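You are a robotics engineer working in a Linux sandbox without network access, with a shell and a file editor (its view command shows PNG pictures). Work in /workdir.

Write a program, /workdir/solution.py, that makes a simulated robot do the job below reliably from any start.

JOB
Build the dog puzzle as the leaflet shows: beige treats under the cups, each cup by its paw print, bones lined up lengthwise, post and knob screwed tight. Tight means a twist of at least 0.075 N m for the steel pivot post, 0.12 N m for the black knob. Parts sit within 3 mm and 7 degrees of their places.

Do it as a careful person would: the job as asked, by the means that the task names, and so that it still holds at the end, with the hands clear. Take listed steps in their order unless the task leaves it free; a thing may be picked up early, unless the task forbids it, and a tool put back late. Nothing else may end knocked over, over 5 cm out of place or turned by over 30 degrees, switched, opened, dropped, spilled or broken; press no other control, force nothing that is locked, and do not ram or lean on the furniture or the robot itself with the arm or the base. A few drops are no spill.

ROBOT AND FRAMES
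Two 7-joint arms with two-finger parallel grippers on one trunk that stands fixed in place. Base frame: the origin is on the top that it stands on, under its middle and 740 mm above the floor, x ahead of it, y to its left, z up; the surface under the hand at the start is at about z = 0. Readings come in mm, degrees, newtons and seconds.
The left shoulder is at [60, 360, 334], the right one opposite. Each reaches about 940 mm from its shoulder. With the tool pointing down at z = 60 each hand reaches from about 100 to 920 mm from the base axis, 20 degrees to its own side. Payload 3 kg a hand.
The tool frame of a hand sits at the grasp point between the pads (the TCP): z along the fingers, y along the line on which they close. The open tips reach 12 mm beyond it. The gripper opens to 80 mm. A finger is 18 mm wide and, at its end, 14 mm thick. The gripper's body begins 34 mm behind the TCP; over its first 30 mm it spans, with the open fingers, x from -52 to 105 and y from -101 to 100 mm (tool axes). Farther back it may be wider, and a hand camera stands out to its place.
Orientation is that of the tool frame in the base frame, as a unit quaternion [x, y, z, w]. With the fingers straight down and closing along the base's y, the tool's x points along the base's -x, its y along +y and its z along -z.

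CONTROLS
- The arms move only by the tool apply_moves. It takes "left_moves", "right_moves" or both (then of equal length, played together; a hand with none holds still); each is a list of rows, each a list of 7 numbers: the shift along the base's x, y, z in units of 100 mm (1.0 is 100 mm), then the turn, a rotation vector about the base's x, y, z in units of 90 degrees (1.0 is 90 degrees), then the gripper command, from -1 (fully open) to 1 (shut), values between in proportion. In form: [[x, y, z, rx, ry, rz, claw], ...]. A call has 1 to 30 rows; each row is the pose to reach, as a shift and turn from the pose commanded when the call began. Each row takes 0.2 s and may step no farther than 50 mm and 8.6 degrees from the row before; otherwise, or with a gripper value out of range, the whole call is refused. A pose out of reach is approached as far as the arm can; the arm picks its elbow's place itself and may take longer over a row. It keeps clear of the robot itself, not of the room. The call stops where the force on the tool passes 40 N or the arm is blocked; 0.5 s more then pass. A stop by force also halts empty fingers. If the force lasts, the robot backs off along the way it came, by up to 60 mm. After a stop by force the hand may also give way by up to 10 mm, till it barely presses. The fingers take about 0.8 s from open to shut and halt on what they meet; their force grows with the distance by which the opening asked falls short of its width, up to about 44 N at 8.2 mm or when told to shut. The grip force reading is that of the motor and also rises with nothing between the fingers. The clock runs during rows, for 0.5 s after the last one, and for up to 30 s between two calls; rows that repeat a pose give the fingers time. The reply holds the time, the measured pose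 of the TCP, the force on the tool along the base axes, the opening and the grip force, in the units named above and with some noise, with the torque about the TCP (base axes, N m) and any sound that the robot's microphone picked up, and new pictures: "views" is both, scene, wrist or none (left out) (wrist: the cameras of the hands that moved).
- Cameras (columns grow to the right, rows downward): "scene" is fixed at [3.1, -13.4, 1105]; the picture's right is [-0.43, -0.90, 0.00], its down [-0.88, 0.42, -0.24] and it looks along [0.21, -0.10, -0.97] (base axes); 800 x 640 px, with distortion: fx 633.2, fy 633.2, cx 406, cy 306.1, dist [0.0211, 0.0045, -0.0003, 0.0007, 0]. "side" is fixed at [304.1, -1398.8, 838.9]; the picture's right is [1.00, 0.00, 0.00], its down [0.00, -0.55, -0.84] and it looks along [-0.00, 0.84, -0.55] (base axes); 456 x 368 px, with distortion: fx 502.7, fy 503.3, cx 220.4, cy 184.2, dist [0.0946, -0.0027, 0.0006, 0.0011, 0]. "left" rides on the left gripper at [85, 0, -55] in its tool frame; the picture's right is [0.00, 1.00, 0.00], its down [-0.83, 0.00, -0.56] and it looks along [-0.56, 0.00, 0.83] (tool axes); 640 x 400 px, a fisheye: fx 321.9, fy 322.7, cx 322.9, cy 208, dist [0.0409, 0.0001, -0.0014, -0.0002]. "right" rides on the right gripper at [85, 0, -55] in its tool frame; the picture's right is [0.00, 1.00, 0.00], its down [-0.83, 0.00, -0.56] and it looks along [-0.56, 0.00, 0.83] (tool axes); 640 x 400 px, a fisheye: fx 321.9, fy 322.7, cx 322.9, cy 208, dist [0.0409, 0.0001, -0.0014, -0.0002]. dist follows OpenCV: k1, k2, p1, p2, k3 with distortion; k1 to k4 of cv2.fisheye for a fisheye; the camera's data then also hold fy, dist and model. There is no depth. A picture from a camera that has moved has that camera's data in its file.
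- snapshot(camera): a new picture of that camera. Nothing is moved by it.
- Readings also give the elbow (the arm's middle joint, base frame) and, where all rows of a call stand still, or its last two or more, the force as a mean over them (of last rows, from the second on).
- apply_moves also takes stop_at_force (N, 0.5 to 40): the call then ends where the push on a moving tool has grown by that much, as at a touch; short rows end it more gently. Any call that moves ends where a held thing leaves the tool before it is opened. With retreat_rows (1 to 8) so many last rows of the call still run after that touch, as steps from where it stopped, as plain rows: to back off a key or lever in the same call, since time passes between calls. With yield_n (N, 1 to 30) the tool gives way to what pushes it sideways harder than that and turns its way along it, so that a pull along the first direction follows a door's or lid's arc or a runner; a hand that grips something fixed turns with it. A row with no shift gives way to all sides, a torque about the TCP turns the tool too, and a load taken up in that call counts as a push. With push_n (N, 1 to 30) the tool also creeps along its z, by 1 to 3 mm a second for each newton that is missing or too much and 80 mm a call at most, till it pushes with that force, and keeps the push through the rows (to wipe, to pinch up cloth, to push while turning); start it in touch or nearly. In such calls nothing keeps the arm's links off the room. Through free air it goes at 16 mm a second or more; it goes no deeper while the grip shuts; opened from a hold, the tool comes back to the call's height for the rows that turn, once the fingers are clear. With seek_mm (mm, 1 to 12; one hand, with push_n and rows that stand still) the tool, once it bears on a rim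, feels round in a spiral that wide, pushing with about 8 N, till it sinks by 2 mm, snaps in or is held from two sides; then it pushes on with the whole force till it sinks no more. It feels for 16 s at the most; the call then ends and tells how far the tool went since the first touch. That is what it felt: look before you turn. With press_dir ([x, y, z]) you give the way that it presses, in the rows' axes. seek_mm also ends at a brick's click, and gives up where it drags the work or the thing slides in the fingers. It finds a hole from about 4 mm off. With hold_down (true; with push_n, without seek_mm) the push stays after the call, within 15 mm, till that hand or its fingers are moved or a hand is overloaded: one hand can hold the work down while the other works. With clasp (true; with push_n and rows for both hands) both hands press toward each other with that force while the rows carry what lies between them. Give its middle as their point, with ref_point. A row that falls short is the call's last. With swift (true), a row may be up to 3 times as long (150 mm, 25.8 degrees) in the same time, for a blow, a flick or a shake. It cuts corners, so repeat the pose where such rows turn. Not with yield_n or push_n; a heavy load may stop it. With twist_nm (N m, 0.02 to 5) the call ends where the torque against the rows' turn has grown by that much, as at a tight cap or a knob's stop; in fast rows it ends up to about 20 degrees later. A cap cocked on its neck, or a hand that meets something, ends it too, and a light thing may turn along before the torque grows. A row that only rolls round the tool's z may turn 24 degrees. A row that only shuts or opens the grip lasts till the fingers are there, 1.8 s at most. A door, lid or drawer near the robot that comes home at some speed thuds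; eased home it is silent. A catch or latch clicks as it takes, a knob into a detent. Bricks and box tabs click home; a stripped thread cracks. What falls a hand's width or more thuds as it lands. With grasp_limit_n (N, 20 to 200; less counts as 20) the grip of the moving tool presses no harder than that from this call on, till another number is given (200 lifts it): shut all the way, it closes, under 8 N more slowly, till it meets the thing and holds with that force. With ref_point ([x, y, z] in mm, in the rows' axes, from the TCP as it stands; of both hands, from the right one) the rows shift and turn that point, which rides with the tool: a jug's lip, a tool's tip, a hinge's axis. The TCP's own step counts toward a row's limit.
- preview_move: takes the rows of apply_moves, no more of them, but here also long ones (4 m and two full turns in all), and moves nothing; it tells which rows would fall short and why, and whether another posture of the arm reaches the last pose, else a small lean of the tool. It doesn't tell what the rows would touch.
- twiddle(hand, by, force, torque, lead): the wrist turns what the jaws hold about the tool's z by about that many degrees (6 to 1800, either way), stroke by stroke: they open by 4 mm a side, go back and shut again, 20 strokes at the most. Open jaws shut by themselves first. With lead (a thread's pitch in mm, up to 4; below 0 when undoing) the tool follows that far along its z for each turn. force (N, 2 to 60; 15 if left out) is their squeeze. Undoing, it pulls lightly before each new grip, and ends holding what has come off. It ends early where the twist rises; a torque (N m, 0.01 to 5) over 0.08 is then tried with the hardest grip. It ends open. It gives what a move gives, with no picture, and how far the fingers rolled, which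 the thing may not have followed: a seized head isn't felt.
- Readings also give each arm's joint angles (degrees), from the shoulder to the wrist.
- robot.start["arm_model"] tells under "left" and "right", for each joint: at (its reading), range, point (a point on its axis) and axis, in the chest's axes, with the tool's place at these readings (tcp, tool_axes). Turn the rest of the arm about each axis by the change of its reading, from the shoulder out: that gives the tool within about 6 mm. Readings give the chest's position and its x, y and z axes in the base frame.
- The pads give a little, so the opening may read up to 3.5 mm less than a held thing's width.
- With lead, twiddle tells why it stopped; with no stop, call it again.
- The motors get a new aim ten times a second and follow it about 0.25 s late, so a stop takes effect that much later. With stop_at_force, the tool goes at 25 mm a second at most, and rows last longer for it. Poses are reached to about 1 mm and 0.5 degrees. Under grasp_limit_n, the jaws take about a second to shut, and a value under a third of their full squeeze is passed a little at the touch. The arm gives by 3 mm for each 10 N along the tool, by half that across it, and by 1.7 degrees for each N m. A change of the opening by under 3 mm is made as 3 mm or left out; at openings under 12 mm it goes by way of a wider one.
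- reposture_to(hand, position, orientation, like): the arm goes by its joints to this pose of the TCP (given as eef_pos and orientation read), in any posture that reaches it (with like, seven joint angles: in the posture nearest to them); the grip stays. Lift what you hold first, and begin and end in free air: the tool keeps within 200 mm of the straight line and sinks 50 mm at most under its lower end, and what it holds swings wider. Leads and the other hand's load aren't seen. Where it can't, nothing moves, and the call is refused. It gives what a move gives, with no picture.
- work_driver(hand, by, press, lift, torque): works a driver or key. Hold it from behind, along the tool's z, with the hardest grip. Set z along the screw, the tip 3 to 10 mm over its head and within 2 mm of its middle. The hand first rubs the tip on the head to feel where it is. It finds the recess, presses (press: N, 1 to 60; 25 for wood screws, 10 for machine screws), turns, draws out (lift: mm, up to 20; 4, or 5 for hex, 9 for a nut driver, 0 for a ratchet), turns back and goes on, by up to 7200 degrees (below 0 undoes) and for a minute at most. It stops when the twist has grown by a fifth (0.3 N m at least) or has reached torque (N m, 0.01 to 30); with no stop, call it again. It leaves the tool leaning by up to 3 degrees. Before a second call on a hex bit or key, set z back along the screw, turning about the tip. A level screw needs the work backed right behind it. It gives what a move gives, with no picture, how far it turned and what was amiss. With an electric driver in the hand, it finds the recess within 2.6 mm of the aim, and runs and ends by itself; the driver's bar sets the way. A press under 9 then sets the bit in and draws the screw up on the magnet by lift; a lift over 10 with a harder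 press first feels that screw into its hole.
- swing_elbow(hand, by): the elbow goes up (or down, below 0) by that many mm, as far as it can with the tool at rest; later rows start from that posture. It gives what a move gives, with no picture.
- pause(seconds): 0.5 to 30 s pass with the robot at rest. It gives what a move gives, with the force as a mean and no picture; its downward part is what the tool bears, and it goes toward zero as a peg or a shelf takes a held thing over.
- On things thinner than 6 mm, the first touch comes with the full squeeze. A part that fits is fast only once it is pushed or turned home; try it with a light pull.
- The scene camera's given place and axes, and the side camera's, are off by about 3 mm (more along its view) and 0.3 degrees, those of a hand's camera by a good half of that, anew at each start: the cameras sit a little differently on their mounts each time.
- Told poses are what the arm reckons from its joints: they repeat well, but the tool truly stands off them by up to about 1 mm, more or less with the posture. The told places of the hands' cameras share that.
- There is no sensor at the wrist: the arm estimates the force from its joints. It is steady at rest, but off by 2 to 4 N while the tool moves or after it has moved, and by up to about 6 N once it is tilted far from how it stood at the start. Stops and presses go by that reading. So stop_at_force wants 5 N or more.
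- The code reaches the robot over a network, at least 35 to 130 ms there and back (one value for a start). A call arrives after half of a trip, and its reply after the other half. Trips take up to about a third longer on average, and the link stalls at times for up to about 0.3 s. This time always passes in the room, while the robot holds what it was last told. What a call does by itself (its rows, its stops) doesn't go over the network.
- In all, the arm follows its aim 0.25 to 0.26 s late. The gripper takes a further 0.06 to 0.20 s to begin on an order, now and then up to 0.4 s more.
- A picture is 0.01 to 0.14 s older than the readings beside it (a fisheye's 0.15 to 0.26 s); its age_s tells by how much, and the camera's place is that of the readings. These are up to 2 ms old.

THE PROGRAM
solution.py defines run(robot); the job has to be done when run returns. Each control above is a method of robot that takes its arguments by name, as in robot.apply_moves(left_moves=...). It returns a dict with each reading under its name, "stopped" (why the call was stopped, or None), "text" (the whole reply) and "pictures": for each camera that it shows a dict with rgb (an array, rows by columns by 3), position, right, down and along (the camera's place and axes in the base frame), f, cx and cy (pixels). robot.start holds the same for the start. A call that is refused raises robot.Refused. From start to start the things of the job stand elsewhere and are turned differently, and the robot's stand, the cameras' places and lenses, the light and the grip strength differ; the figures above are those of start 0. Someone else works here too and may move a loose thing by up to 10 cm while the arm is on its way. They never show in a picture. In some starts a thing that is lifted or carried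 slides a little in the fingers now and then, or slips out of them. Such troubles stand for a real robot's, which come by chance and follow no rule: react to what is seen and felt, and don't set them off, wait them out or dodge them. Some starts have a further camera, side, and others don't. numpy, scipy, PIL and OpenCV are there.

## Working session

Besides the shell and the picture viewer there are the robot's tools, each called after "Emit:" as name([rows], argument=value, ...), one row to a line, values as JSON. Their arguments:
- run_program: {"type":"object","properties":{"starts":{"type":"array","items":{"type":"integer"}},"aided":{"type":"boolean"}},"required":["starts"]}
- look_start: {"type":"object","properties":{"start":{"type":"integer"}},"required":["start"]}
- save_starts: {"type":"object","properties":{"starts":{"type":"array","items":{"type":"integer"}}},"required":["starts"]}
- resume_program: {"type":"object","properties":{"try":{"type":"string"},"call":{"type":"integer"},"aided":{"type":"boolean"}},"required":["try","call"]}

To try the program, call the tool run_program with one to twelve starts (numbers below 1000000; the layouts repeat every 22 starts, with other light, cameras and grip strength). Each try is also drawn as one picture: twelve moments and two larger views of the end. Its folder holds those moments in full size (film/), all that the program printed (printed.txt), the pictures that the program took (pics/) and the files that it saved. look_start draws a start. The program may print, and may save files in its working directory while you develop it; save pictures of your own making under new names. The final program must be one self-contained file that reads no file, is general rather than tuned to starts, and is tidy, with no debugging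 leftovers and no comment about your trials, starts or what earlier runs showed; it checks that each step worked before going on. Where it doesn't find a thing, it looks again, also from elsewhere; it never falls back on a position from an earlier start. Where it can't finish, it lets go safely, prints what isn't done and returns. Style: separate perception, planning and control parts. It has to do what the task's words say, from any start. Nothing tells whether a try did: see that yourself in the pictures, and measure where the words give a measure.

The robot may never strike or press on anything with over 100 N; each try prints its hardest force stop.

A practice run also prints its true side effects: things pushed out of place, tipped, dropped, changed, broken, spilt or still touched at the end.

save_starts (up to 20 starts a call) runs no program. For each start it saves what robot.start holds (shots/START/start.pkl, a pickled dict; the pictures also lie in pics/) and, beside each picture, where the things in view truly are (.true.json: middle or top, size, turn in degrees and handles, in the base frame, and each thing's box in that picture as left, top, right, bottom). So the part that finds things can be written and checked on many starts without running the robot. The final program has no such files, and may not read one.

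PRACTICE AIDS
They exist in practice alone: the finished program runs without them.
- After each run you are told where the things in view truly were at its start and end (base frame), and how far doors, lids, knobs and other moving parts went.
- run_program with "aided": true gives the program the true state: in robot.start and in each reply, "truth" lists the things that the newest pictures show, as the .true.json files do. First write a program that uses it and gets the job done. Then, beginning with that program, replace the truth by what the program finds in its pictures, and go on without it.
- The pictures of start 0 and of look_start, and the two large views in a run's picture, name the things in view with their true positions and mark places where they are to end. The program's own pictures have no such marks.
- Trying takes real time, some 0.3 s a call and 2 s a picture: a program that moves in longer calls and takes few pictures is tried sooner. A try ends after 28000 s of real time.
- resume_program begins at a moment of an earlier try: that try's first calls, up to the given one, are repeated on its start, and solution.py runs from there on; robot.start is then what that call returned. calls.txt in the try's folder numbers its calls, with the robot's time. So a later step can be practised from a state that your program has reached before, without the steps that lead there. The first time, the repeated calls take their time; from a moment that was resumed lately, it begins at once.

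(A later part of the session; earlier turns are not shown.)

```bash
cd /workdir; wc -l src/*; cat src/d_plan.py
```

```text
   319 src/a_parts.py
   494 src/b_see.py
   182 src/c_kin.py
   458 src/d_plan.py
   203 src/e_control.py
   521 src/f_job.py
  2177 total


PITCHES = (0, -8, 8, -16, 16, -24, 24, -31, 29, -38, -45)
FULL_OPENING = 80.0
HOVER = 75.0            # of the hand over its work, when it looks
CLUTTER = 40.0          # a travelling hand keeps clear of this height everywhere, for loose parts may have been moved
PAST_TABLE = np.array([(0, -40), (15, 80)])     # how far the arms may go past the table's edges, where the walls are
AWKWARD = 100.0         # the cost of a posture with the wrist turned over, which is the last resort
PARKED = {"left": tool_pose((400, 330, 600)), "right": tool_pose((400, -330, 600))}


class Obstacles:
    """What a hand and its arm must keep clear of while the other arm is parked."""

    def __init__(self, world, arms, ignoring=()):
        parts = [part for part in world.parts() if not any(
            part.kind is other.kind and apart(part.pose, other.pose) < 15 for other in ignoring)]
        self.shoulders = shoulders = [arm.kinematics.shoulder for arm in arms]
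        things = np.vstack([world.leaflet, *(part.skin for part in parts)])
        self.points = np.vstack([robot_stand(shoulders), things])
        tall, (middles, radii) = things[things[:, 2] > 70][::7], stand_balls(shoulders)
        self.fixed = np.vstack([tall, middles]), np.r_[np.full(len(tall), 10), radii]
        self.parked = {arm: other.kinematics.balls(other.parked_posture) for arm, other in zip(arms, arms[::-1])}
        self.walls = world.table + PAST_TABLE

    def from_walls(self, points):
        return np.minimum(points[..., :2] - self.walls[0], self.walls[1] - points[..., :2]).min(-1)

    def room(self, tools, opening, load=None, station=None, floor=0.0):
        """The least gap round the hand, and round a load (a part, placed in tool axes), at each of these poses.

        At a station, what lies lower than the finger tips doesn't count against the fingers,
        and what stands on its axis (the post, under a part that goes over it) not at all.
        """
        boxes, points = hand_boxes(opening), self.points
        if station is not None:
            points = points[length(points[:, :2] - origin(station.pose)[:2]) > 8]
        spread = np.vstack([corners(box) * (1, side, 1) for box in boxes[0 if station is None else 2:] for side in (1, -1)])
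        if load is not None:
            spread = np.vstack([spread, load.skin])
        gaps = []
        for tool in tools:
            near = points[abs(points - carry(tool, (0, 0, -60))).max(1) < 170]
            gap = box_gaps(carry(inverse(tool), near), boxes)
            if station is not None:
                gap[near[:, 2] < tool[2, 3] - tip_drop(pitch_of(tool)) - 0.5, :2] = np.inf
            if load is not None:
                gap = np.c_[gap, box_gaps(carry(inverse(tool @ load.pose), near), load.kind.shape.box[None])]
            outer = carry(tool, spread)
            gaps.append(min(gap.min(initial=60), outer[:, 2].min() - floor, self.from_walls(outer).min()))
        return np.array(gaps)

    def arm_room(self, arm, postures):
        """For each posture, the least gap between the arm and the other arm or the room."""
        middles, radii = arm.kinematics.balls(postures)
        lower = Kinematics.LOWER_ARM
        gaps = [(np.minimum(self.from_walls(middles), middles[..., 2] - 45) - radii)[:, lower].min(1)]
        for link, (others, other_radii) in ((lower, self.fixed), (slice(None), self.parked[arm])):
            distances = length(middles[:, link, None] - np.expand_dims(others, -3))
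            gaps.append((distances - radii[link, None] - other_radii).min((1, 2)))
        return np.min(gaps, 0)


def shortage(value, wanted, least):
    """A cost that grows from 0 at the wanted value to 10 at the least one, and forbids what is below."""
    return np.where(value < least, np.inf, 10 * np.clip((wanted - value) / (wanted - least), 0, 1) ** 2)


@dataclass(frozen=True)
class Grip:
    """How the hand takes a part.  The closing fingers bring it to their middle and square it up."""
    width: float            # between the pads
    pitch: float
    offset: float = 0.0     # of the TCP from the part's middle, along the pads
    side: float = 0.0       # and across them
    skew: float = 0.0
    tip: float = 0.0        # the change of pitch on the way, which stands a toppled part up
    wall: bool = False      # whether it holds only the wall of a bone's pocket, with one finger inside

    @property
    def closed(self):
        return self if self.wall else Grip(self.width, self.pitch + self.tip, 0 if self.tip else self.offset)

    @property
    def cost(self):
        if self.wall:
            return 50
        return min(abs(self.offset), 6) + abs(self.side) / 2 + abs(wrapped(self.skew, 180)) / 2 + bool(self.tip) * abs(90 - abs(self.tip))

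    def settled(self, kind, hold):
        """Where a part ends up between the pads once they have closed on it and squared it up."""
        if self.wall:
            return hold
        axis, across = unit(hold[:3, 2] * (1, 0, 1)), (0, 1, 0)
        middle = carry(hold, (kind.tip_height + 12) * UP) * (1, 0, 1)
        pose = frame(middle - (kind.tip_height + 12) * axis)
        pose[:3, :3] = np.stack([np.cross(across, axis), across, axis], 1)
        return pose @ upright((0, 0, 0), 90 * np.round(yaw_of(inverse(pose) @ hold) / 90))


def toppled_grips(kind):
    """The grips that stand a toppled part up, and those that shift it as it lies, by its flanks or by its ends."""
    shape, width = kind.shape, kind.grip_width
    turns = [*itertools.product((29, 16, 0), (-45, -50, -55, -65)), *itertools.product((-45, -31), (26, 38))]
    grips = [Grip(width, start, shape.handle, skew=180 * (end > start), tip=end - start)
             for start, end in turns if body_drop(end) < shape.held_at + 3]
    for pitch, side, way in itertools.product((0, -16, 16, -31, 29, -45), (0, -4, 4), (0, 1)):
        grips.append(Grip(width, pitch, shape.handle, side, 180 * way))
        grips += [Grip(shape.solid.height, pitch, 0, side, 180 * way - 90)] * (shape.tilt == 90)
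    return grips


def wall_grips():
    """The grips on the wall of a bone's pocket, for a bone that has no room at its sides."""
    grips = []
    for (bearing, width), pitch, way in itertools.product(WALL_WIDTHS.items(), (*PITCHES[:-2], 18), (-1, 1)):
        place = carry(upright((*POCKETS[1], 0), bearing), (WALL_INSIDE + width / 2, -way * pitch / 10, 0))
        grips.append(Grip(width, pitch, *place[:2], bearing + 90 * way, wall=True))
    return grips


def list_grips(kind, rough=False):
    """The grips for a kind of part.  Rough ones will do where it is only shifted on the table."""
    width = kind.grip_width
    if kind.standing:
        return toppled_grips(kind) if rough else []
    grips = [Grip(width, pitch) for pitch in PITCHES]
    if kind.shape.period and rough:
        grips += [Grip(LOBE_WIDTH, pitch, offset) for pitch in (*PITCHES, -52, -59) for offset in (-LOBE, LOBE)]
        grips += [Grip(width, pitch, skew=skew) for pitch in PITCHES for skew in (-22, 22)]
        grips += wall_grips() if kind.shape is TREAT_BONE else []
    elif not kind.shape.period and kind is not POST:
        side = (FULL_OPENING - 2 * kind.shape.radius) / 2 - 3.5
        grips += [Grip(width, pitch, offset, way * side) for pitch in (13, 20, 25, 29) for offset, way in ((-6, 0), (-9, -1), (-9, 1))]
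    return grips


@dataclass
class Stance:
    """A pose of the tool at its work, and the arm's posture over it."""
    cost: float
    tool: np.ndarray
    posture: np.ndarray


@dataclass
class Station:
    """Where a part is to be taken or set down, told by the part's pose there."""
    kind: Kind
    pose: np.ndarray
    gap: float = 7.0        # between the part and each open finger

    def opening(self, grip):
        wide = not grip.wall and (abs(grip.side) > 5 or grip.skew % 90)
        return FULL_OPENING if wide else grip.width + 2 * self.gap

    def tools(self, grip):
        """The poses in which the tool can hold the part here."""
        yaws = np.arange(0, 360, self.kind.shape.period or (5 if grip.offset else 15))
        aside = np.exp(1j * np.radians(yaws)) * complex(grip.offset, grip.side)
        tips = WALL_TIP_HEIGHT if grip.wall else self.kind.tip_height
        height = max(tips + tip_drop(grip.pitch), body_drop(grip.pitch) + 6)
        places = lifted(np.c_[aside.real, aside.imag], height)
        return self.pose @ tool_poses(places, yaws + grip.skew, grip.pitch)

    def stances(self, arm, grip, obstacles):
        """The stances that the arm can take here with this grip, the cheapest first."""
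        tools, kinematics = self.tools(grip), arm.kinematics
        load = carry(inverse(tools[0]) @ self.pose, self.kind.shape.skin)
        if box_gaps(load, hand_boxes(self.opening(grip))[0 if grip.skew and not grip.wall else 2:]).min() < 3:
            return []
        cramps = 2 * shortage(obstacles.room(tools, self.opening(grip), station=self), 15, 2.5)
        tools, cramps = tools[cramps < np.inf], cramps[cramps < np.inf]
        if not len(tools):
            return []
        near_base = min(length(origin(self.pose)[:2] - shoulder[:2]) for shoulder in obstacles.shoulders) < 330
        branches = BRANCHES if near_base else BRANCHES[:1]
        goals = np.tile(tools, (len(branches), 1, 1))
        low = kinematics.solve(goals, np.repeat(branches, len(tools), 0))
        high = kinematics.follow(low, raised(goals, HOVER))
        costs = np.tile(cramps, len(branches)) + abs(low[:, 2]) / 14 + (abs(high[:, 4]) > 110) * AWKWARD + shortage(np.minimum(
            kinematics.leeway(low, goals), kinematics.leeway(high, raised(goals, HOVER))), 15, 3)
        open_ = costs < np.inf
        if open_.any():
            costs[open_] += shortage(np.minimum(*(obstacles.arm_room(arm, part[open_]) for part in (low, high))), 25, 2)
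        best = costs.reshape(len(branches), -1).argmin(0) * len(tools) + np.arange(len(tools))
        return sorted((Stance(costs[k], goals[k], high[k]) for k in best if costs[k] < np.inf), key=lambda stance: stance.cost)


@dataclass
class Transfer:
    """A way for one arm to bring a part from one station to another."""
    cost: float
    arm: "Arm"
    grip: Grip
    pick: Stance
    place: Stance


def list_transfers(arms, source, target, obstacles, grips):
    """Yields the transfers between two stations that reach and obstacles allow, the cheapest first."""
    lean_cost = 0.8 if source.kind in (POST, KNOB) else 0.25
    choices = [(lean_cost * abs(grip.pitch) + grip.cost + 2 * arm.parked, arm, grip)
               for arm in arms for grip in grips]
    waiting = []
    for base, arm, grip in sorted(choices, key=lambda choice: choice[0]):
        while waiting and waiting[0].cost <= base:
            yield waiting.pop(0)
        picks = source.stances(arm, grip, obstacles)
        places = target.stances(arm, grip.closed, obstacles) if picks else []
        for pick in picks if places else []:
            ends = [Transfer(base + pick.cost + place.cost + travel_cost(arm.joints, pick.posture, place.posture),
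                             arm, grip, pick, place) for place in places]
            waiting += sorted(ends, key=lambda transfer: transfer.cost)[::3 if len(ends) > 4 else 1][:3]
        waiting.sort(key=lambda transfer: transfer.cost)
    yield from waiting


def travel_cost(*postures):
    return abs(np.diff(postures, axis=0)).max(1).sum() / 80


def screwing_cost(posture):
    """Screwing wants the last joint in the middle of its range, and the elbow neither folded up nor swung aside."""
    return abs(posture[6] + 45) / 12 + max(posture[3] - 155, 0) * 1.5 + abs(posture[2]) / 10


def retreats(arm, posture, shoulders):
    """Postures on the way from this one up and into the open: (the distance gone, the postures passed)."""
    kinematics = arm.kinematics
    tool = kinematics.chain(posture[None])[0][0]
    from_base = min(((origin(tool) - shoulder) * (1, 1, 0) for shoulder in shoulders), key=length)
    to_middle = np.array([380, np.clip(tool[1, 3], -150, 150), tool[2, 3]]) - origin(tool)
    way_out = unit(from_base if length(from_base) < 280 else to_middle)
    yield 0, []
    for rise, pull in ((50, 0), (40, 70), (110, 0), (100, 130), (60, 200), (200, 100)):
        goal = shifted(tool, rise * UP + pull * way_out)[None]
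        via = kinematics.follow(posture[None], goal, 12)
        if kinematics.leeway(via, goal)[0] > 1:
            yield rise + pull, [via[0]]
    for back, unfold in ((5, 12), (12, 25), (0, 35), (25, 15)):
        via = posture - (0, back, 0, unfold, 0, 0, 0)
        if via[3] > 40:
            yield 30 + length(origin(kinematics.chain(via[None])[0][0]) - origin(tool)), [via]


def plan_route(arm, start, goal, obstacles, opening, load=None, detour=0):
    """Postures to pass, each along a straight line in the joints, from one posture to another.  None if no way is clear.

    With a detour, the way leaves and nears its ends from at least that far off.
    """
    def gaps(postures):
        tools = arm.kinematics.chain(postures)[0]
        return np.c_[obstacles.room(tools, opening, load, floor=CLUTTER), obstacles.arm_room(arm, postures)]

    def clear(one, other):
        key = one.tobytes(), other.tobytes()
        if key not in known:
            postures = np.linspace(one, other, 3 + int(length((other - one) * (1, 1, 1, 1, 0.5, 0.5, 0.25)) / 2.5))
            nearness = np.stack([np.exp(-abs(postures - end).max(1, keepdims=True) / 40) for end in (start, goal)])
            wanted = np.maximum(usual - (nearness * lacks[:, None]).max(0), np.minimum(at_ends.min(0), 4) - 2)
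            known[key] = all((gaps(postures[k::4]) > wanted[k::4]).all() for k in range(3, -1, -1) if k < len(postures))
        return known[key]

    known, usual, at_ends = {}, np.array([25, 8]), gaps(np.array([start, goal]))
    lacks = np.maximum(usual + 3 - at_ends, 0) * 1.3
    detours = itertools.product(*([way for way in retreats(arm, end, obstacles.shoulders) if way[0] >= detour] for end in (start, goal)))
    for (_, outward), (_, inward) in sorted(detours, key=lambda pair: pair[0][0] + pair[1][0]):
        route = [start, *outward, *inward, goal]
        if all(clear(one, other) for one, other in zip(route, route[1:])):
            return route[1:]
    return None


def gentle_legs(kinematics, start, end):
    """A straight move of the joints, cut into legs on which the tool neither strays nor sags much."""
    places = origin(kinematics.chain(np.linspace(start, end, 9))[0])
    stray = length(places - np.linspace(places[0], places[-1], 9)).max()
    if stray < 110 and min(places[0, 2], places[-1, 2]) - places[:, 2].min() < 25:
        return [end]
    middle = (start + end) / 2
    return gentle_legs(kinematics, start, middle) + gentle_legs(kinematics, middle, end)


@dataclass
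class Errand:
    """The next thing to do: take this part to this station."""
    part: Part
    transfer: Transfer
    station: Station
    staging: bool = False       # whether it is only set down there, to be taken anew
    quarry: Part = None         # a treat at that station, to be slid out from there under the cup that is taken
    path: list = None           # the cup's poses for that


def scoops(place, outward):
    """Ways for a cup to get over a treat beside an arm's base: the cup's poses, and the side to which it can slide on.

    Where the rim has no room behind the treat, the cup comes in askew and its low side draws the treat off the base.
    """
    yield [upright(place + out * outward + z * UP) for out, z in ((12, 24), (6.5, 20), (6.5, 2.5))], outward
    for along in (np.cross(UP, outward), np.cross(outward, UP)):
        yield [frame(place + out * outward + ahead * along + z * UP, 20 * np.cross(along, UP))
               for out, ahead, z in ((22, -14, 30), (14, -14, 24), (14, -14, 14), (14, 14, 13), (14, 14, 10))], along


class Planner:
    """Chooses which part is taken next, by which arm, and how."""

    def __init__(self, world, arms):
        self.world, self.arms = world, arms
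        self.failed = []        # the arms and tool poses that have been tried in vain

    def obstacles(self, *ignoring):
        return Obstacles(self.world, self.arms, ignoring)

    def from_bases(self, pose):
        """The level offset of a pose from the nearer arm's base."""
        return min(((origin(pose) - arm.kinematics.shoulder) * (1, 1, 0) for arm in self.arms), key=length)

    def way_out(self, part):
        """The level shift that frees a part from under the overhang of an arm's base, so that it can be lifted."""
        offsets = [self.from_bases(frame(point)) for point in carry(part.pose, lifted(part.kind.shape.outline, 0))]
        nearest = min(offsets, key=length)
        return unit(nearest) * max(0, OVERHANG - length(nearest))

    @staticmethod
    def among(tried, arm, tool):
        return any(owner is arm and max(map(length, motion(other, tool))) < 9 for owner, other in tried)

    def workable(self, source, target, grips, budget, ignoring=(), patience=30, suits=bool):
        """The best transfer within a budget that suits, has clear ways and hasn't failed before, or None."""
        with_part, without_part, tried = self.obstacles(), self.obstacles(source, *ignoring), list(self.failed)
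        for transfer in list_transfers(self.arms, source, target, without_part, grips):
            arm, pick, place = transfer.arm, transfer.pick, transfer.place
            if transfer.cost > budget:
                break
            if self.among(tried, arm, pick.tool) or self.among(tried, arm, place.tool) or not suits(transfer):
                continue
            load = Part(source.kind, transfer.grip.settled(source.kind, inverse(pick.tool) @ source.pose))
            if not plan_route(arm, arm.joints, pick.posture, with_part, max(arm.width, source.opening(transfer.grip))):
                tried.append((arm, pick.tool))
            elif plan_route(arm, pick.posture, place.posture, without_part, transfer.grip.width, load):
                return transfer
            patience -= 1
            if not patience:
                break
        return None

    def errand(self, parts, target):
        """The way to get one of these parts to the target or, failing that, to where it is easier to take."""
        parts = sorted(parts, key=lambda part: (-min(230, length(self.from_bases(part.pose))), apart(part.pose, target.pose)))
        for budget, way, part in itertools.product((AWKWARD, np.inf), (self.direct, self.raked, self.staged), parts):
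            errand = way(part, target, budget)
            if errand:
                return errand
        raise Unreachable(f"no arm can take the {target.kind.name} where it lies")

    def direct(self, part, target, budget):
        transfer = self.workable(Station(part.kind, part.pose), target, list_grips(part.kind), budget)
        return transfer and Errand(part, transfer, target)

    def handy(self, kind, pose, target, obstacles):
        """Whether a part that lay here could well be brought to the target."""
        transfers = list_transfers(self.arms, Station(kind, pose), target, obstacles, list_grips(kind)[:len(PITCHES)])
        return any(transfer.cost < 40 for transfer in itertools.islice(transfers, 1))

    def staged(self, part, target, budget):
        """Set the part down on the way, for another grip or the other arm."""
        source, obstacles = Station(part.kind, part.pose), self.obstacles(part)
        grips = [grip for grip in list_grips(part.kind, True)
                 if any(stance.cost < budget for arm in self.arms for stance in source.stances(arm, grip, obstacles))]
        righting = [grip for grip in grips if grip.tip]
        for kind, usable in ((target.kind, righting), (part.kind, [grip for grip in grips if not grip.tip])):
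            for station in self.free_stations(Part(kind, part.pose), obstacles)[:60:3] if usable and kind is not POST else []:
                if self.handy(target.kind, station.pose, target, obstacles):
                    transfer = self.workable(source, station, usable, budget, patience=5)
                    if transfer:
                        return Errand(part, transfer, station, staging=True)
        return None

    def free_stations(self, part, obstacles):
        """Free places on the table where one arm can set a part down for either arm to take up, the handiest first."""
        shape, board = part.kind.shape, self.world.board.pose
        spots = lattice(np.arange(170, 520, 25), board[1, 3] + np.arange(-550, 451, 25))
        low = obstacles.points[obstacles.points[:, 2] < 110, :2]
        stations = []
        for spot, yaw in itertools.product(spots, (0, 45, 90, 135) if shape.period else (0,)):
            pose = upright((*spot, 0), yaw)
            outline = carry(pose, lifted(np.vstack([shape.outline[::6], (0, 0)]), 0))[:, :2]
            gap = length(low[abs(low - spot).max(1) < shape.radius + 45, None] - outline).min(initial=45)
            if gap > 22:
                strain = sum(((length(spot - arm.kinematics.shoulder[:2]) - 520) / 120) ** 2 for arm in self.arms)
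                stations.append((strain + (45 - gap) / 5 + apart(pose, part.pose) / 300, Station(part.kind, pose, 5.0)))
        return [station for _, station in sorted(stations, key=lambda pair: pair[0])]

    def raked(self, part, target, budget):
        """Slide a treat out of a nook under a cup, which the hand can hold from higher up and farther off."""
        cups = [cup for kind in CUPS for cup in self.world.best(kind) if cup.kind is kind and part.kind.shape is TREAT]
        cups.sort(key=lambda cup: -min(300, length(self.from_bases(cup.pose))))
        grips = [Grip(CUPS[0].grip_width, pitch, offset) for pitch in (0, 16, 24, 30, 36) for offset in (0, -7)]
        obstacles = self.obstacles(part)

        def clear_path(transfer):
            kinematics, place = transfer.arm.kinematics, transfer.place
            for path in paths:
                tools = np.array(stepped(path[0], [*path, raised(path[-1], HOVER)], 12, 90)) @ inverse(path[0]) @ place.tool
                postures = kinematics.follow(np.tile(place.posture, (len(tools), 1)), tools)
                if kinematics.leeway(postures, tools).min() > 4 and obstacles.room(tools, transfer.grip.width).min() > 2.5:
                    return path
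            return None

        for way, side in scoops(origin(part.pose), unit(self.from_bases(part.pose))) if cups else []:
            paths = self.slides(way, side, obstacles)
            for cup in cups if paths else []:
                station = Station(cup.kind, way[0], 0.0)
                transfer = self.workable(Station(cup.kind, cup.pose), station, grips, budget, [part], 10, clear_path)
                if transfer:
                    return Errand(cup, transfer, station, quarry=part, path=clear_path(transfer))
        return None

    def slides(self, way, side, obstacles):
        """The paths on which a cup can slide on from the end of a way into the open, the best first."""
        low, found = obstacles.points[obstacles.points[:, 2] < 25, :2], []
        for slide in np.vstack([lifted(circle(reach, 18), 0) for reach in (30, 45, 60, 90, 130)]):
            path = [*way, shifted(way[-1], slide)]
            gaps = length(low[:, None] - origin(np.array(stepped(way[0], path, 8, 90)))[:, :2]).min(0) - CUP.radius
            before, after = (length(self.from_bases(pose)) for pose in path[-2:])
            if gaps.min() > 2 and unit(slide) @ side > -0.2 and after - before > 0.4 * length(slide):
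                found.append((max(200 - after, 0) + max(25 - gaps[-1], 0) + length(slide) / 5, path))
        return [path for _, path in sorted(found, key=lambda pair: pair[0])]

    def stance(self, arms, station, grip, load=None, extra=lambda stance: 0):
        """The best arm and stance at a station that there is a way to."""
        obstacles = self.obstacles(station)
        choices = [(stance.cost + extra(stance) + 2 * arm.parked + travel_cost(arm.joints, stance.posture), arm, stance)
                   for arm in arms for stance in station.stances(arm, grip, obstacles) if not self.among(self.failed, arm, stance.tool)]
        for _, arm, stance in sorted(choices, key=lambda choice: choice[0])[:12]:
            if plan_route(arm, arm.joints, stance.posture, obstacles, arm.width, load):
                return arm, stance
        raise Setback(f"no hand can get to the place of the {station.kind.name}")

    def lookouts(self, spot, height):
        """Yields arms and stances for looking down at a spot on the table from this height, the handiest first."""
        found, obstacles = [], self.obstacles()
        for arm, (aside, pitch) in itertools.product(self.arms, ((0, -15), (110, 0))):
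            yaws = np.arange(0, 360, 30.0)
            tools = tool_poses(lifted(spot + circle(aside, len(yaws)), height), yaws, pitch)
            postures = arm.kinematics.solve(tools)
            costs = (shortage(arm.kinematics.leeway(postures, tools), 20, 8) + shortage(obstacles.arm_room(arm, postures), 40, 12)
                     + shortage(obstacles.room(tools, FULL_OPENING), 50, 25) + aside / 30 + 4 * arm.parked)
            found += [(arm, Stance(cost + travel_cost(arm.joints, posture), tool, posture))
                      for cost, tool, posture in zip(costs, tools, postures) if cost < np.inf]
        for arm, stance in sorted(found, key=lambda pair: pair[1].cost)[:5]:
            if plan_route(arm, arm.joints, stance.posture, obstacles, arm.width):
                yield arm, stance
```

```bash
cd /workdir; sed -n 80,200p runs/067_start1046/log.txt | cut -c1-220; ls runs/067_start1046 runs/067_start1046/film; sed -n 100,125p runs/067_start1045/log.txt | cut -c1-220
```

```text
#154 t322 PRINT the left arm was stopped: stopped (left hand): the held thing left the tool; the commanded pose is now the measured one
#157 t326 PRINT no arm can take the yellow cup where it lies
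#162 t335 search [418.0 187.3] False
#164 t339 search [375.0 233.6] False
#166 t345 search [575.0 233.6] False
#169 t351 search [375.0 -16.4] False
#171 t359 search [575.0 -16.4] False
#175 t370 search [145.0 233.6] False
#179 t379 search [375.0 483.6] False
#181 t384 search [575.0 483.6] False
#184 t390 search [145.0 -16.4] False
#184 t390 search [145.0 483.6] False
#186 t396 search [375.0 -266.4] False
#188 t404 search [575.0 -266.4] False
#190 t414 search [145.0 -266.4] False
#195 t426 search [375.0 733.6] False
#197 t431 search [575.0 733.6] False
#199 t438 search [145.0 733.6] False
#199 t438 PRINT no arm can take the yellow cup where it lies
#204 t447 search [144.9 733.5] False
#206 t452 search [145.0 647.0] False
#208 t456 search [375.0 647.0] False
#208 t456 search [145.0 397.0] False
#210 t461 search [375.0 397.0] False
#212 t466 search [575.0 647.0] False
#214 t473 search [575.0 397.0] False
#218 t482 search [145.0 147.0] False
#220 t487 search [375.0 147.0] False
#222 t496 search [575.0 147.0] False
#227 t507 search [145.0 -103.0] False
#229 t513 search [375.0 -103.0] False
#231 t521 search [575.0 -103.0] False
#231 t521 search [145.0 -353.0] False
#233 t525 search [375.0 -353.0] False
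#235 t530 search [575.0 -353.0] False
#235 t530 PRINT no arm can take the yellow cup where it lies
#240 t540 search [479.5 -297.8] False
#242 t544 search [450.0 -309.7] False
#246 t556 search [650.0 -309.7] False
#249 t562 search [450.0 -59.7] False
#253 t574 search [220.0 -309.7] False
#255 t584 search [650.0 -59.7] False
#257 t589 search [220.0 -59.7] False
#259 t594 search [450.0 190.3] False
#261 t600 search [650.0 190.3] False
#265 t612 search [220.0 190.3] False
#269 t620 search [450.0 440.3] False
#271 t627 search [650.0 440.3] False
#271 t627 search [220.0 440.3] False
#273 t634 search [450.0 690.3] False
#275 t639 search [650.0 690.3] False
#277 t646 search [220.0 690.3] False
#277 t646 PRINT no arm can take the yellow cup where it lies
#282 t654 search [219.7 689.9] False
#284 t658 search [145.0 733.6] False
#286 t664 search [375.0 733.6] False
#286 t664 search [145.0 483.6] False
#288 t668 search [375.0 483.6] False
#290 t674 search [575.0 733.6] False
#292 t678 search [575.0 483.6] False
#296 t688 search [145.0 233.6] False
#298 t692 search [375.0 233.6] False
#300 t699 search [575.0 233.6] False
#302 t706 search [145.0 -16.4] False
#304 t711 search [375.0 -16.4] False
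#306 t717 search [575.0 -16.4] False
#310 t728 search [145.0 -266.4] False
#312 t732 search [375.0 -266.4] False
#314 t740 search [575.0 -266.4] False
#314 t740 PRINT no arm can take the yellow cup where it lies
#319 t750 search [574.8 -266.5] False
#321 t755 search [575.0 -353.0] False
#323 t759 search [575.0 -103.0] False
#325 t764 search [375.0 -353.0] False
#327 t769 search [375.0 -103.0] False
#329 t773 search [575.0 147.0] False
#329 t773 search [145.0 -353.0] False
#331 t778 search [375.0 147.0] False
#333 t783 search [145.0 -103.0] False
#338 t796 search [145.0 147.0] False
#342 t804 search [575.0 397.0] False
#344 t810 search [375.0 397.0] False
#344 t810 search [145.0 397.0] False
#346 t815 search [575.0 647.0] False
#348 t820 search [375.0 647.0] False
#350 t825 search [145.0 647.0] False
#350 t825 FAILED too many setbacks
#350 t825 STEP 7 green cup
#350 t825 plan green cup [471.6 596.8 0.0] left 1.91 -0.00 Grip(width=22, pitch=0, offset=0.0, side=0.0, skew=0.0, tip=0.0, wall=False) [-29.9 10.2 -0.0 142.4 0.0 27.4 -29.9] -150.01 direct
#352 t830 seen [473.1 596.9 0.0] 0.70 1.50 False
#354 t835 bottom [473.6 597.0 -0.6] 0.81 0.97 [-0.5 -0.1 45.6]
#355 t836 grip 20.80 32.40
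#359 t842 held [1.0 -0.1 -0.5] [0.4 -0.2 0.0] 0.73 0.78 20.80
#359 t842 base board [-0.0 -0.4 -0.6] 0.05 0.99 0.60
#362 t848 lower True -1.42 [0.2 -0.3 -1.4] [2.4 1.4 -0.2]
#365 t852 base board [0.3 -0.0 -0.3] -0.03 0.97 0.63
#365 t852 rest green cup [0.5 0.0 -1.1] 0.00 0.72 1.00
#365 t852 STEP 8 post
#365 t852 plan post [449.1 76.3 6.2] right 2.99 -14.91 Grip(width=12, pitch=0, offset=0.0, side=0.0, skew=0.0, tip=0.0, wall=False) [48.3 19.6 0.0 119.7 0.0 40.8 63.2] 15.01 direct
#368 t860 seen [449.4 74.8 6.2] 1.00 1.51 False
#370 t865 bottom [448.3 75.3 7.1] 0.81 0.57 [1.3 -0.0 78.5]
#371 t866 grip 12.00 32.00
#375 t872 held [0.4 0.4 -0.9] [-0.1 0.7 0.0] 0.78 0.52 12.00
#375 t872 base board [-0.5 0.2 0.2] 0.05 0.99 0.75
#378 t877 lower True 0.74 [-0.2 -0.4 0.7] [-0.7 -1.7 1.0]
#381 t927 twiddle False 720.00 None [304.3 189.1 99.5] 14.25 [66.5 28.7 -0.4 115.9 0.0 35.7 51.8]
#382 t962 twiddle True 341.00 the twist at the wrist rose to the torque asked for [306.5 189.4 98.3] 32.52 [63.7 29.0 2.1 115.4 -1.4 36.1 34.2]
#385 t966 base board [0.1 -1.3 -0.0] -0.04 1.00 0.61
#385 t966 rest post [1.6 1.0 -2.3] 0.00 0.72 1.00
#385 t966 STEP 9 spacer
#385 t966 plan spacer [163.3 169.5 0.0] right 0.75 -0.00 Grip(width=32, pitch=0, offset=0.0, side=0.0, skew=0.0, tip=0.0, wall=False) [78.9 22.2 -0.0 129.3 0.0 28.5 78.9] -14.97 direct
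#388 t970 seen [164.1 169.4 0.0] 0.81 0.78 False
#390 t975 bottom [164.1 169.5 0.1] 0.95 1.00 [-0.0 0.2 14.8]
#391 t976 grip 30.40 32.40
#396 t983 held [0.5 -0.4 -0.3] [0.1 -0.3 -0.0] 0.88 0.75 30.40
#396 t983 base board [0.2 0.1 0.4] -0.05 0.99 0.68
#399 t987 lower True 36.74 [-0.1 0.2 36.7] [0.6 -3.2 0.6]
#400 t992    stopped: stopped in row 3 (right hand): it sank and bears again, or is held from two sides; the commanded pose is now the measured one
#400 t992 seek [0.0 -0.2 -1.5]
#401 t992 lower False -0.56 [-0.1 -0.3 -0.6] [0.2 -1.1 0.2]
#404 t996 base board [0.0 -0.1 0.1] 0.04 0.99 0.68
runs/067_start1046:
calls.txt
check.pkl
film
film.png
log.txt
pics
printed.txt
rec.pkl
solution.py

runs/067_start1046/film:
00_0s.png
01_38s.png
02_98s.png
03_145s.png
04_207s.png
05_323s.png
06_460s.png
07_705s.png
08_825s.png
09_976s.png
10_1206s.png
11_1446s.png
#184 t420 held [0.6 0.2 -0.5] [0.1 -0.1 0.0] 0.61 0.77 30.20
#184 t420 base board [0.4 0.3 0.4] 0.15 1.00 0.37
#187 t426 lower False -0.23 [-0.1 -0.0 -0.2] [1.4 -1.3 -0.7]
#190 t430 base board [-0.3 -0.1 0.3] 0.02 0.99 0.38
#190 t430 rest spacer [0.3 0.4 -0.9] 0.00 0.77 1.00
#190 t430 STEP 10 orange bone
#190 t430 plan orange bone [188.7 -472.6 0.0] left 63.78 32.96 Grip(width=16.0, pitch=-31, offset=np.float64(54.10000000000001), side=np.float64(21.2), skew=0, tip=0.0, wall=True) [73.7 61.5 -0.9 60.3 38.1 55.3 84.8] -0.
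#192 t438 seen [188.1 -470.7 0.0] 0.80 1.93 False
#194 t443 bottom [188.1 -470.9 -0.4] 0.88 0.68 [33.6 -21.4 49.1]
#195 t444 grip 12.90 42.00
#197 t446 held [-0.7 2.2 -0.0] [-0.6 0.0 0.0] 0.85 0.64 12.90
#201 t452 held [-0.1 -0.3 0.5] [0.1 0.4 0.0] 0.90 0.63 12.90
#203 t457 lower True -0.04 [-0.2 0.1 -0.0] [-1.2 0.7 1.3]
#204 t458    stopped: stopped in row 1 (left hand): the force on the tool passed its limit at 40 N (the readings are from after the stop); the commanded pose is now the measured one
#206 t460 plan orange bone [493.9 118.2 0.0] left 1.23 0.09 Grip(width=34, pitch=0, offset=0.0, side=0.0, skew=0.0, tip=0.0, wall=False) [29.2 17.1 -0.0 137.9 0.0 25.1 29.2] -90.57 direct
#208 t464 seen [494.1 118.6 0.0] 0.86 0.51 False
#210 t469 bottom [494.3 118.7 -0.2] 0.86 0.65 [-0.1 0.3 17.2]
#211 t470 grip 33.90 41.70
#213 t473 held [-0.1 0.2 0.6] [-0.1 -0.4 0.0] 0.94 0.54 33.90
#216 t477 held [0.7 -0.2 -0.0] [0.1 -0.2 0.1] 0.95 0.54 33.90
#216 t477 base board [0.2 0.1 -0.1] -0.06 1.00 0.21
#219 t484 lower False -0.60 [-0.4 -0.5 -0.6] [-1.6 -0.6 -0.7]
#222 t487 base board [-0.1 0.1 0.4] -0.05 1.00 0.55
#222 t487 rest orange bone [-0.5 -0.2 -0.2] -0.21 0.75 1.00
#222 t487 STEP 11 brown treat
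#222 t487 plan brown treat [432.0 -61.2 0.0] left 1.92 165.00 Grip(width=25, pitch=0, offset=0.0, side=0.0, skew=0.0, tip=0.0, wall=False) [48.6 24.8 0.0 124.6 -0.0 30.6 -146.4] 119.11 direct
```

```bash
cd /workdir; cat src/a_parts.py
```

```text
"""Build the dog puzzle of the leaflet with a two-armed robot.

The file has five parts: geometry and the catalogue of parts, perception,
planning, control, and the job itself.  Lengths are in mm, angles in degrees,
and a pose is a 4 x 4 matrix in the robot's base frame.
"""
import contextlib
import copy
import itertools
from dataclasses import dataclass, replace

import cv2
import numpy as np
from scipy.spatial.transform import Rotation

# =============================================================================
# Geometry and the catalogue of parts
# =============================================================================

UP = np.array([0.0, 0.0, 1.0])


def frame(place=(0, 0, 0), turn=(0, 0, 0)):
    """The pose with this origin and this rotation vector."""
    pose = np.eye(4)
    pose[:3, :3] = Rotation.from_rotvec(np.asarray(turn, float), degrees=True).as_matrix()
    pose[:3, 3] = place
    return pose


def upright(place, yaw=0.0):
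    return frame(place, (0, 0, yaw))


def shifted(pose, by):
    """The pose moved along the base's axes."""
    return frame(by) @ pose


def carry(pose, points):
    """Points given in the axes of a pose, in the axes that the pose is given in."""
    return np.asarray(points, float) @ pose[:3, :3].T + pose[:3, 3]


def raised(pose, by):
    return shifted(pose, by * UP)


def inverse(pose):
    return np.linalg.inv(pose)


def origin(pose):
    return pose[..., :3, 3]


def yaw_of(pose):
    return np.degrees(np.arctan2(pose[1, 0], pose[0, 0]))


def motion(pose, other):
    """The shift and the rotation vector, in the base's axes, that lead from one pose to the other."""
    return origin(other) - origin(pose), Rotation.from_matrix(other[:3, :3] @ pose[:3, :3].T).as_rotvec(degrees=True)


def between(pose, other, share):
    shift, turn = motion(pose, other)
    return frame(origin(pose) + share * shift, share * turn) @ frame(-origin(pose)) @ pose


def stepped(start, poses, step, turn):
    """The way from the start through the poses, in steps of at most this many mm and degrees."""
    way = []
    for pose in poses:
        shift, twist = motion(start, pose)
        count = int(np.ceil(max(length(shift) / step, length(twist) / turn, 0.1)))
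        way += [between(start, pose, (k + 1) / count) for k in range(count)]
        start = pose
    return way


def wrapped(angle, period=360.0):
    return (angle + period / 2) % period - period / 2


def length(vectors):
    return np.linalg.norm(vectors, axis=-1)


def unit(vectors):
    return vectors / (length(vectors)[..., None] + 1e-12)


def apart(pose, other):
    """The level distance between two poses."""
    return length(origin(pose)[..., :2] - origin(other)[..., :2])


def lattice(*axes):
    """All combinations of the values on these axes, one to a row."""
    return np.stack(np.meshgrid(*axes, indexing="ij"), -1).reshape(-1, len(axes)).astype(float)


def oval(middle, half_x, half_y, count):
    angle = np.linspace(0, 2 * np.pi, count, endpoint=False)
    return np.add(middle, np.stack([half_x * np.cos(angle), half_y * np.sin(angle)], 1))


def circle(radius, count=32, middle=(0, 0)):
    return oval(middle, radius, radius, count)


def evened(loop, spacing):
    """A closed outline, evenly sampled."""
    loop = np.vstack([loop, loop[:1]])
    run = np.r_[0, np.cumsum(length(np.diff(loop, axis=0)))]
    at = np.linspace(0, run[-1], int(run[-1] / spacing), endpoint=False)
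    return np.stack([np.interp(at, run, loop[:, 0]), np.interp(at, run, loop[:, 1])], 1)


def mirrored(quarter):
    """The closed outline of which this is the quarter from +x round to +y."""
    half = np.vstack([quarter, np.multiply(quarter, (-1, 1))[::-1]])
    return np.vstack([half, -half])


def lifted(loop, z):
    return np.c_[loop, np.full(len(loop), float(z))]


def traced(loop, z):
    """The points of a level loop, with its direction at each of them."""
    return np.c_[lifted(loop, z), lifted(unit(np.roll(loop, -1, 0) - np.roll(loop, 1, 0)), 0)]


def placed_lines(pose, lines):
    return np.c_[carry(pose, lines[:, :3]), lines[:, 3:] @ pose[:3, :3].T]


class Shape:
    """A solid that stands on its origin.  It knows its outline from above and its visible edges."""

    def __init__(self, outline, height, holes, period):
        self.outline, self.height, self.period = outline, height, period
        self.radius = length(outline).max()
        self.box = np.array([(*outline.min(0), 0), (*outline.max(0), height)])
        step = max(3.0, self.radius / 9)
        axis = np.arange(-np.ceil(self.radius / step), np.ceil(self.radius / step) + 1) * step
        cells = lattice(axis, axis)
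        depth = self.depth(cells)
        for middle, radius in holes:
            depth = np.minimum(depth, length(cells - middle) - radius)
        outward = traced(outline, 0)[:, [4, 3]] * (1, -1)
        self.face = cells[depth > 1]
        self.halo = np.vstack([outline + gap * outward for gap in (4, 7)])[::1 + len(outline) // 50]

    def depth(self, points):
        """How far inside the outline these points lie; below 0 outside."""
        loop = self.outline.astype(np.float32)
        return np.array([cv2.pointPolygonTest(loop, (float(x), float(y)), True) for x, y in points[:, :2]])


class Turned(Shape):
    """A solid of revolution: (radius, z) from its foot up, the bore in its top and the socket in its foot."""

    def __init__(self, profile, bore=0.0, socket=0.0):
        self.profile = np.array(profile, float)
        radii, heights = self.profile.T
        super().__init__(circle(radii.max()), heights[-1], [((0, 0), bore)] if bore else [], 0)
        self.bore, self.socket, self.level = bore, socket, heights[radii == radii.max()].mean()
        self.rims = np.vstack([traced(circle(r, 40), z) for r, z in self.profile]
                              + [traced(circle(r, 24), z) for r, z in ((bore, self.height), (socket, 0)) if r])
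        levels = np.union1d(heights, np.arange(0, self.height, 8.0))
        self.skin = np.vstack([lifted(circle(self.radius_at(z), 16), z) for z in levels])
        self.rings = np.array([lifted(circle(r, 24), z) for r, z in self.profile])

    def radius_at(self, z):
        return np.interp(z, self.profile[:, 1], self.profile[:, 0], left=0, right=0)

    def edges(self, eye):
        """Points and directions of the rims and flanks that show from this place."""
        lines = [self.rims]
        bearing, distance = np.arctan2(eye[1], eye[0]), length(eye[:2]) + 1e-6
        for (r0, z0), (r1, z1) in zip(self.profile[:-1], self.profile[1:]):
            graze = (r0 + (r1 - r0) / (z1 - z0) * (eye[2] - z0)) / distance
            if abs(graze) < 1:
                count = max(2, int((z1 - z0) / 3))
                share = (np.arange(count)[:, None] + 0.5) / count
                for angle in (bearing - np.arccos(graze), bearing + np.arccos(graze)):
                    low, high = (np.array([r * np.cos(angle), r * np.sin(angle), z]) for r, z in ((r0, z0), (r1, z1)))
                    lines.append(np.c_[low + share * (high - low), np.tile(unit(high - low), (count, 1))])
        lines = np.vstack(lines)
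        sight = lines[:, None, :3] + unit(eye - lines[:, :3])[:, None] * np.arange(0.5, 50, 0.8)[:, None]
        return lines[~(length(sight[..., :2]) < self.radius_at(sight[..., 2]) - 0.15).any(1)]


class Toppled(Shape):
    """A solid of revolution that has tipped over toward -x, and how far up its axis the fingers take it."""

    def __init__(self, solid, tilt, held_at):
        tipped = frame(turn=(0, -tilt, 0))
        low, high = (extreme(carry(tipped, solid.skin), 0) for extreme in (np.min, np.max))
        self.solid, self.tilt, self.held_at = solid, tilt, held_at
        self.inner = shifted(tipped, (-(low[0] + high[0]) / 2, 0, -low[2]))
        self.skin, self.rings = carry(self.inner, solid.skin), carry(self.inner, solid.rings)
        self.level, self.handle, self.bore = (high[2] - low[2]) / 2, carry(self.inner, held_at * UP)[0], solid.socket
        outline = evened(cv2.convexHull(np.float32(self.skin[:, :2]))[:, 0], 3.0)
        super().__init__(outline, high[2] - low[2], [], 360 if tilt < 180 else 0)

    def edges(self, eye):
        return placed_lines(self.inner, self.solid.edges(carry(inverse(self.inner), eye)))


class Slab(Shape):
    """A flat part: a quarter of its outline, its thickness, and the holes and prints on its top."""

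    def __init__(self, quarter, height, holes=(), prints=(), period=180):
        super().__init__(evened(mirrored(quarter), max(3.0, np.max(quarter) / 24)), height, holes, period)
        self.level = height
        self.foot = traced(self.outline, 0)
        self.rings = np.array([lifted(self.outline, z) for z in (0, height)])
        loops = [self.outline, *(circle(radius, 32, middle) for middle, radius in holes), *prints]
        self.top = np.vstack([traced(loop, height) for loop in loops])
        cells = lattice(*(np.arange(-size // 10, size // 10 + 1) * 10 for size in self.outline.max(0)))
        self.skin = np.vstack([lifted(self.outline[::2], z) for z in (0, height / 2)]
                              + [lifted(self.outline, height), lifted(cells[self.depth(cells) > 3], height)])

    def edges(self, eye):
        outward = self.foot[:, [4, 3]] * (1, -1)
        facing = (unit(eye - self.foot[:, :3])[:, :2] * outward).sum(1) > 0.2
        return np.vstack([self.top, self.foot[facing][::3]])


@dataclass(frozen=True)
class Tint:
    """The ranges of a surface's hue, saturation and brightness; the last is counted from the table's."""
    hue: tuple                  # None for a shade of grey
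    saturation: tuple
    light: tuple = (-3, 3)
    pale: bool = False          # whether sunlight bleaches it to white


@dataclass(frozen=True, eq=False)
class Kind:
    """A sort of part: its looks, how many there are, and how it is held."""
    name: str
    shape: Shape
    tint: Tint
    count: int = 1
    grip_width: float = 0.0     # between the pads
    tip_height: float = 0.0     # of the finger tips over the part's foot
    grip_force: float = 200.0
    standing: "Kind" = None     # what a toppled part is when it has been stood up

    def toppled(self, tilt, held_at):
        return replace(self, shape=Toppled(self.shape, tilt, held_at), tip_height=2.0, standing=self)


BOARD_TOP = 30.0
WELLS = lattice((-122, 122), (-42, 42))
PAWS = lattice((-78, 78), (-58, 58))
PAW_PAD = np.array([0, -5.2])
PAW_TOES = ((-10.2, 2.2), (-3.8, 7.5), (3.8, 7.5), (10.2, 2.2))
PAW_PRINTS = ([oval(paw + PAW_PAD, 6.9, 5.7, 16) for paw in PAWS]
              + [oval(paw + toe, 2.6, 3.6, 8) for paw in PAWS for toe in PAW_TOES])
POCKETS = np.array([(-51.0, 0.0), (51.0, 0.0)])

BOARD_QUARTER = [(162, 0), *(circle(14, 24, (148, 68))[:7]), (0, 82)]
BOARD_HOLES = [((0, 0), 4.0), *((well, 25.5) for well in WELLS)]
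BONE_QUARTER = [(72.5, 0), (75, 12), (75.5, 19), (74, 23), (70, 26), (62, 28.5), (52, 29), (20, 17), (0, 17)]
BONE_BORE = ((0, 0), 6.5)
LOBE, LOBE_WIDTH = 57.0, 55.0       # where a bone is widest
WALL_WIDTHS = {0: 11.0, 42: 19.0, -42: 19.0, 90: 16.0, -90: 16.0}       # of a pocket's wall, by the bearing from its middle
WALL_INSIDE, WALL_TIP_HEIGHT = 13.2, 9.0

BARE_BOARD = Slab(BOARD_QUARTER, BOARD_TOP, BOARD_HOLES)
PRINTED_BOARD = Slab(BOARD_QUARTER, BOARD_TOP, BOARD_HOLES, PAW_PRINTS)
TREAT = Turned([(10.9, 0), (12.4, 1.7), (12.4, 12.3), (10.2, 14.5)])
CUP = Turned([(25, 0), (25, 15.8), (22, 24.2), (11, 31.7), (11, 48), (8, 51.3)])
TREAT_BONE = Slab(BONE_QUARTER, 20, [BONE_BORE, *((pocket, 16.0) for pocket in POCKETS)])

WOOD = Tint((57, 77), (0.15, 0.8), (-0.7, 3), True)
BOARD = Kind("board", BARE_BOARD, WOOD)
BLOCK = Kind("post's block", Slab([(25, 0), (25, 25), (0, 25)], 34.5, period=90), WOOD)
POST = Kind("post", Turned([(4, 0), (4, 11.9), (6, 13.6), (6, 98.2), (4, 99.8), (4, 108.3)]), WOOD, 1, 12, 67)
BEIGE = Kind("beige treat", TREAT, Tint((62, 83), (0.25, 0.9), (-0.45, 3), True), 4, 25, 4, 20)
BROWN = Kind("brown treat", TREAT, Tint((34, 57), (0.25, 0.75), (-1.9, 0.4)), 4, 25, 4, 20)
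CUPS = (Kind("red cup", CUP, Tint((23, 41), (0.64, 2.5)), 1, 22, 33),
        Kind("yellow cup", CUP, Tint((73, 90), (0.64, 2.5)), 1, 22, 33),
        Kind("green cup", CUP, Tint((120, 160), (0.28, 1.5)), 1, 22, 33),
        Kind("blue cup", CUP, Tint((232, 256), (0.52, 2.0)), 1, 22, 33))
SPACER = Kind("spacer", Turned([(16, 0), (16, 14)], 6.3, 6.3), Tint(None, (-1, 0.18), (-0.6, 3), True), 1, 32, 3)
COLLAR = Kind("collar", Turned([(12, 0), (12, 14)], 6.3, 6.3), Tint((62, 92), (0.33, 1.6), (-2.2, 2)), 1, 24, 3)
KNOB = Kind("knob", Turned([(16.6, 0), (16.6, 21.3), (11.7, 29)], 0, 4.5), Tint(None, (-1, 0.2), (-2.5, 0.1)), 1, 33, 4)
ORANGE = Kind("orange bone", TREAT_BONE, Tint((50, 78), (0.5, 1.6), (-0.7, 3), True), 1, 34, 5)
TEAL = Kind("teal bone", TREAT_BONE, Tint((195, 220), (0.2, 1.5), (-0.7, 3)), 1, 34, 8)
WHITE = Kind("white bone", Slab(BONE_QUARTER, 14, [BONE_BORE]), Tint(None, (-1, 0.25), (0.3, 3), True), 1, 34, 3)
LOOSE_KINDS = (ORANGE, TEAL, WHITE, BLOCK, *CUPS, BEIGE, BROWN, SPACER, COLLAR, KNOB)
TOPPLED = {**{cup: [cup.toppled(115, 41)] for cup in CUPS},
           **{kind: [kind.toppled(90, 7)] for kind in (BEIGE, BROWN, SPACER, COLLAR)},
           KNOB: [KNOB.toppled(tilt, 12) for tilt in (90, 127, 180)]}

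POST_IN_BLOCK = 6.2     # the height of its lower end
POST_TOP = 126.5        # when it is screwed in
THREAD_PITCH = 1.25


@dataclass(eq=False)
class Part:
    """One part, where it was last seen, and how convincingly."""
    kind: Kind
    pose: np.ndarray
    score: float = 1.0

    @property
    def skin(self):
        return carry(self.pose, self.kind.shape.skin)
```

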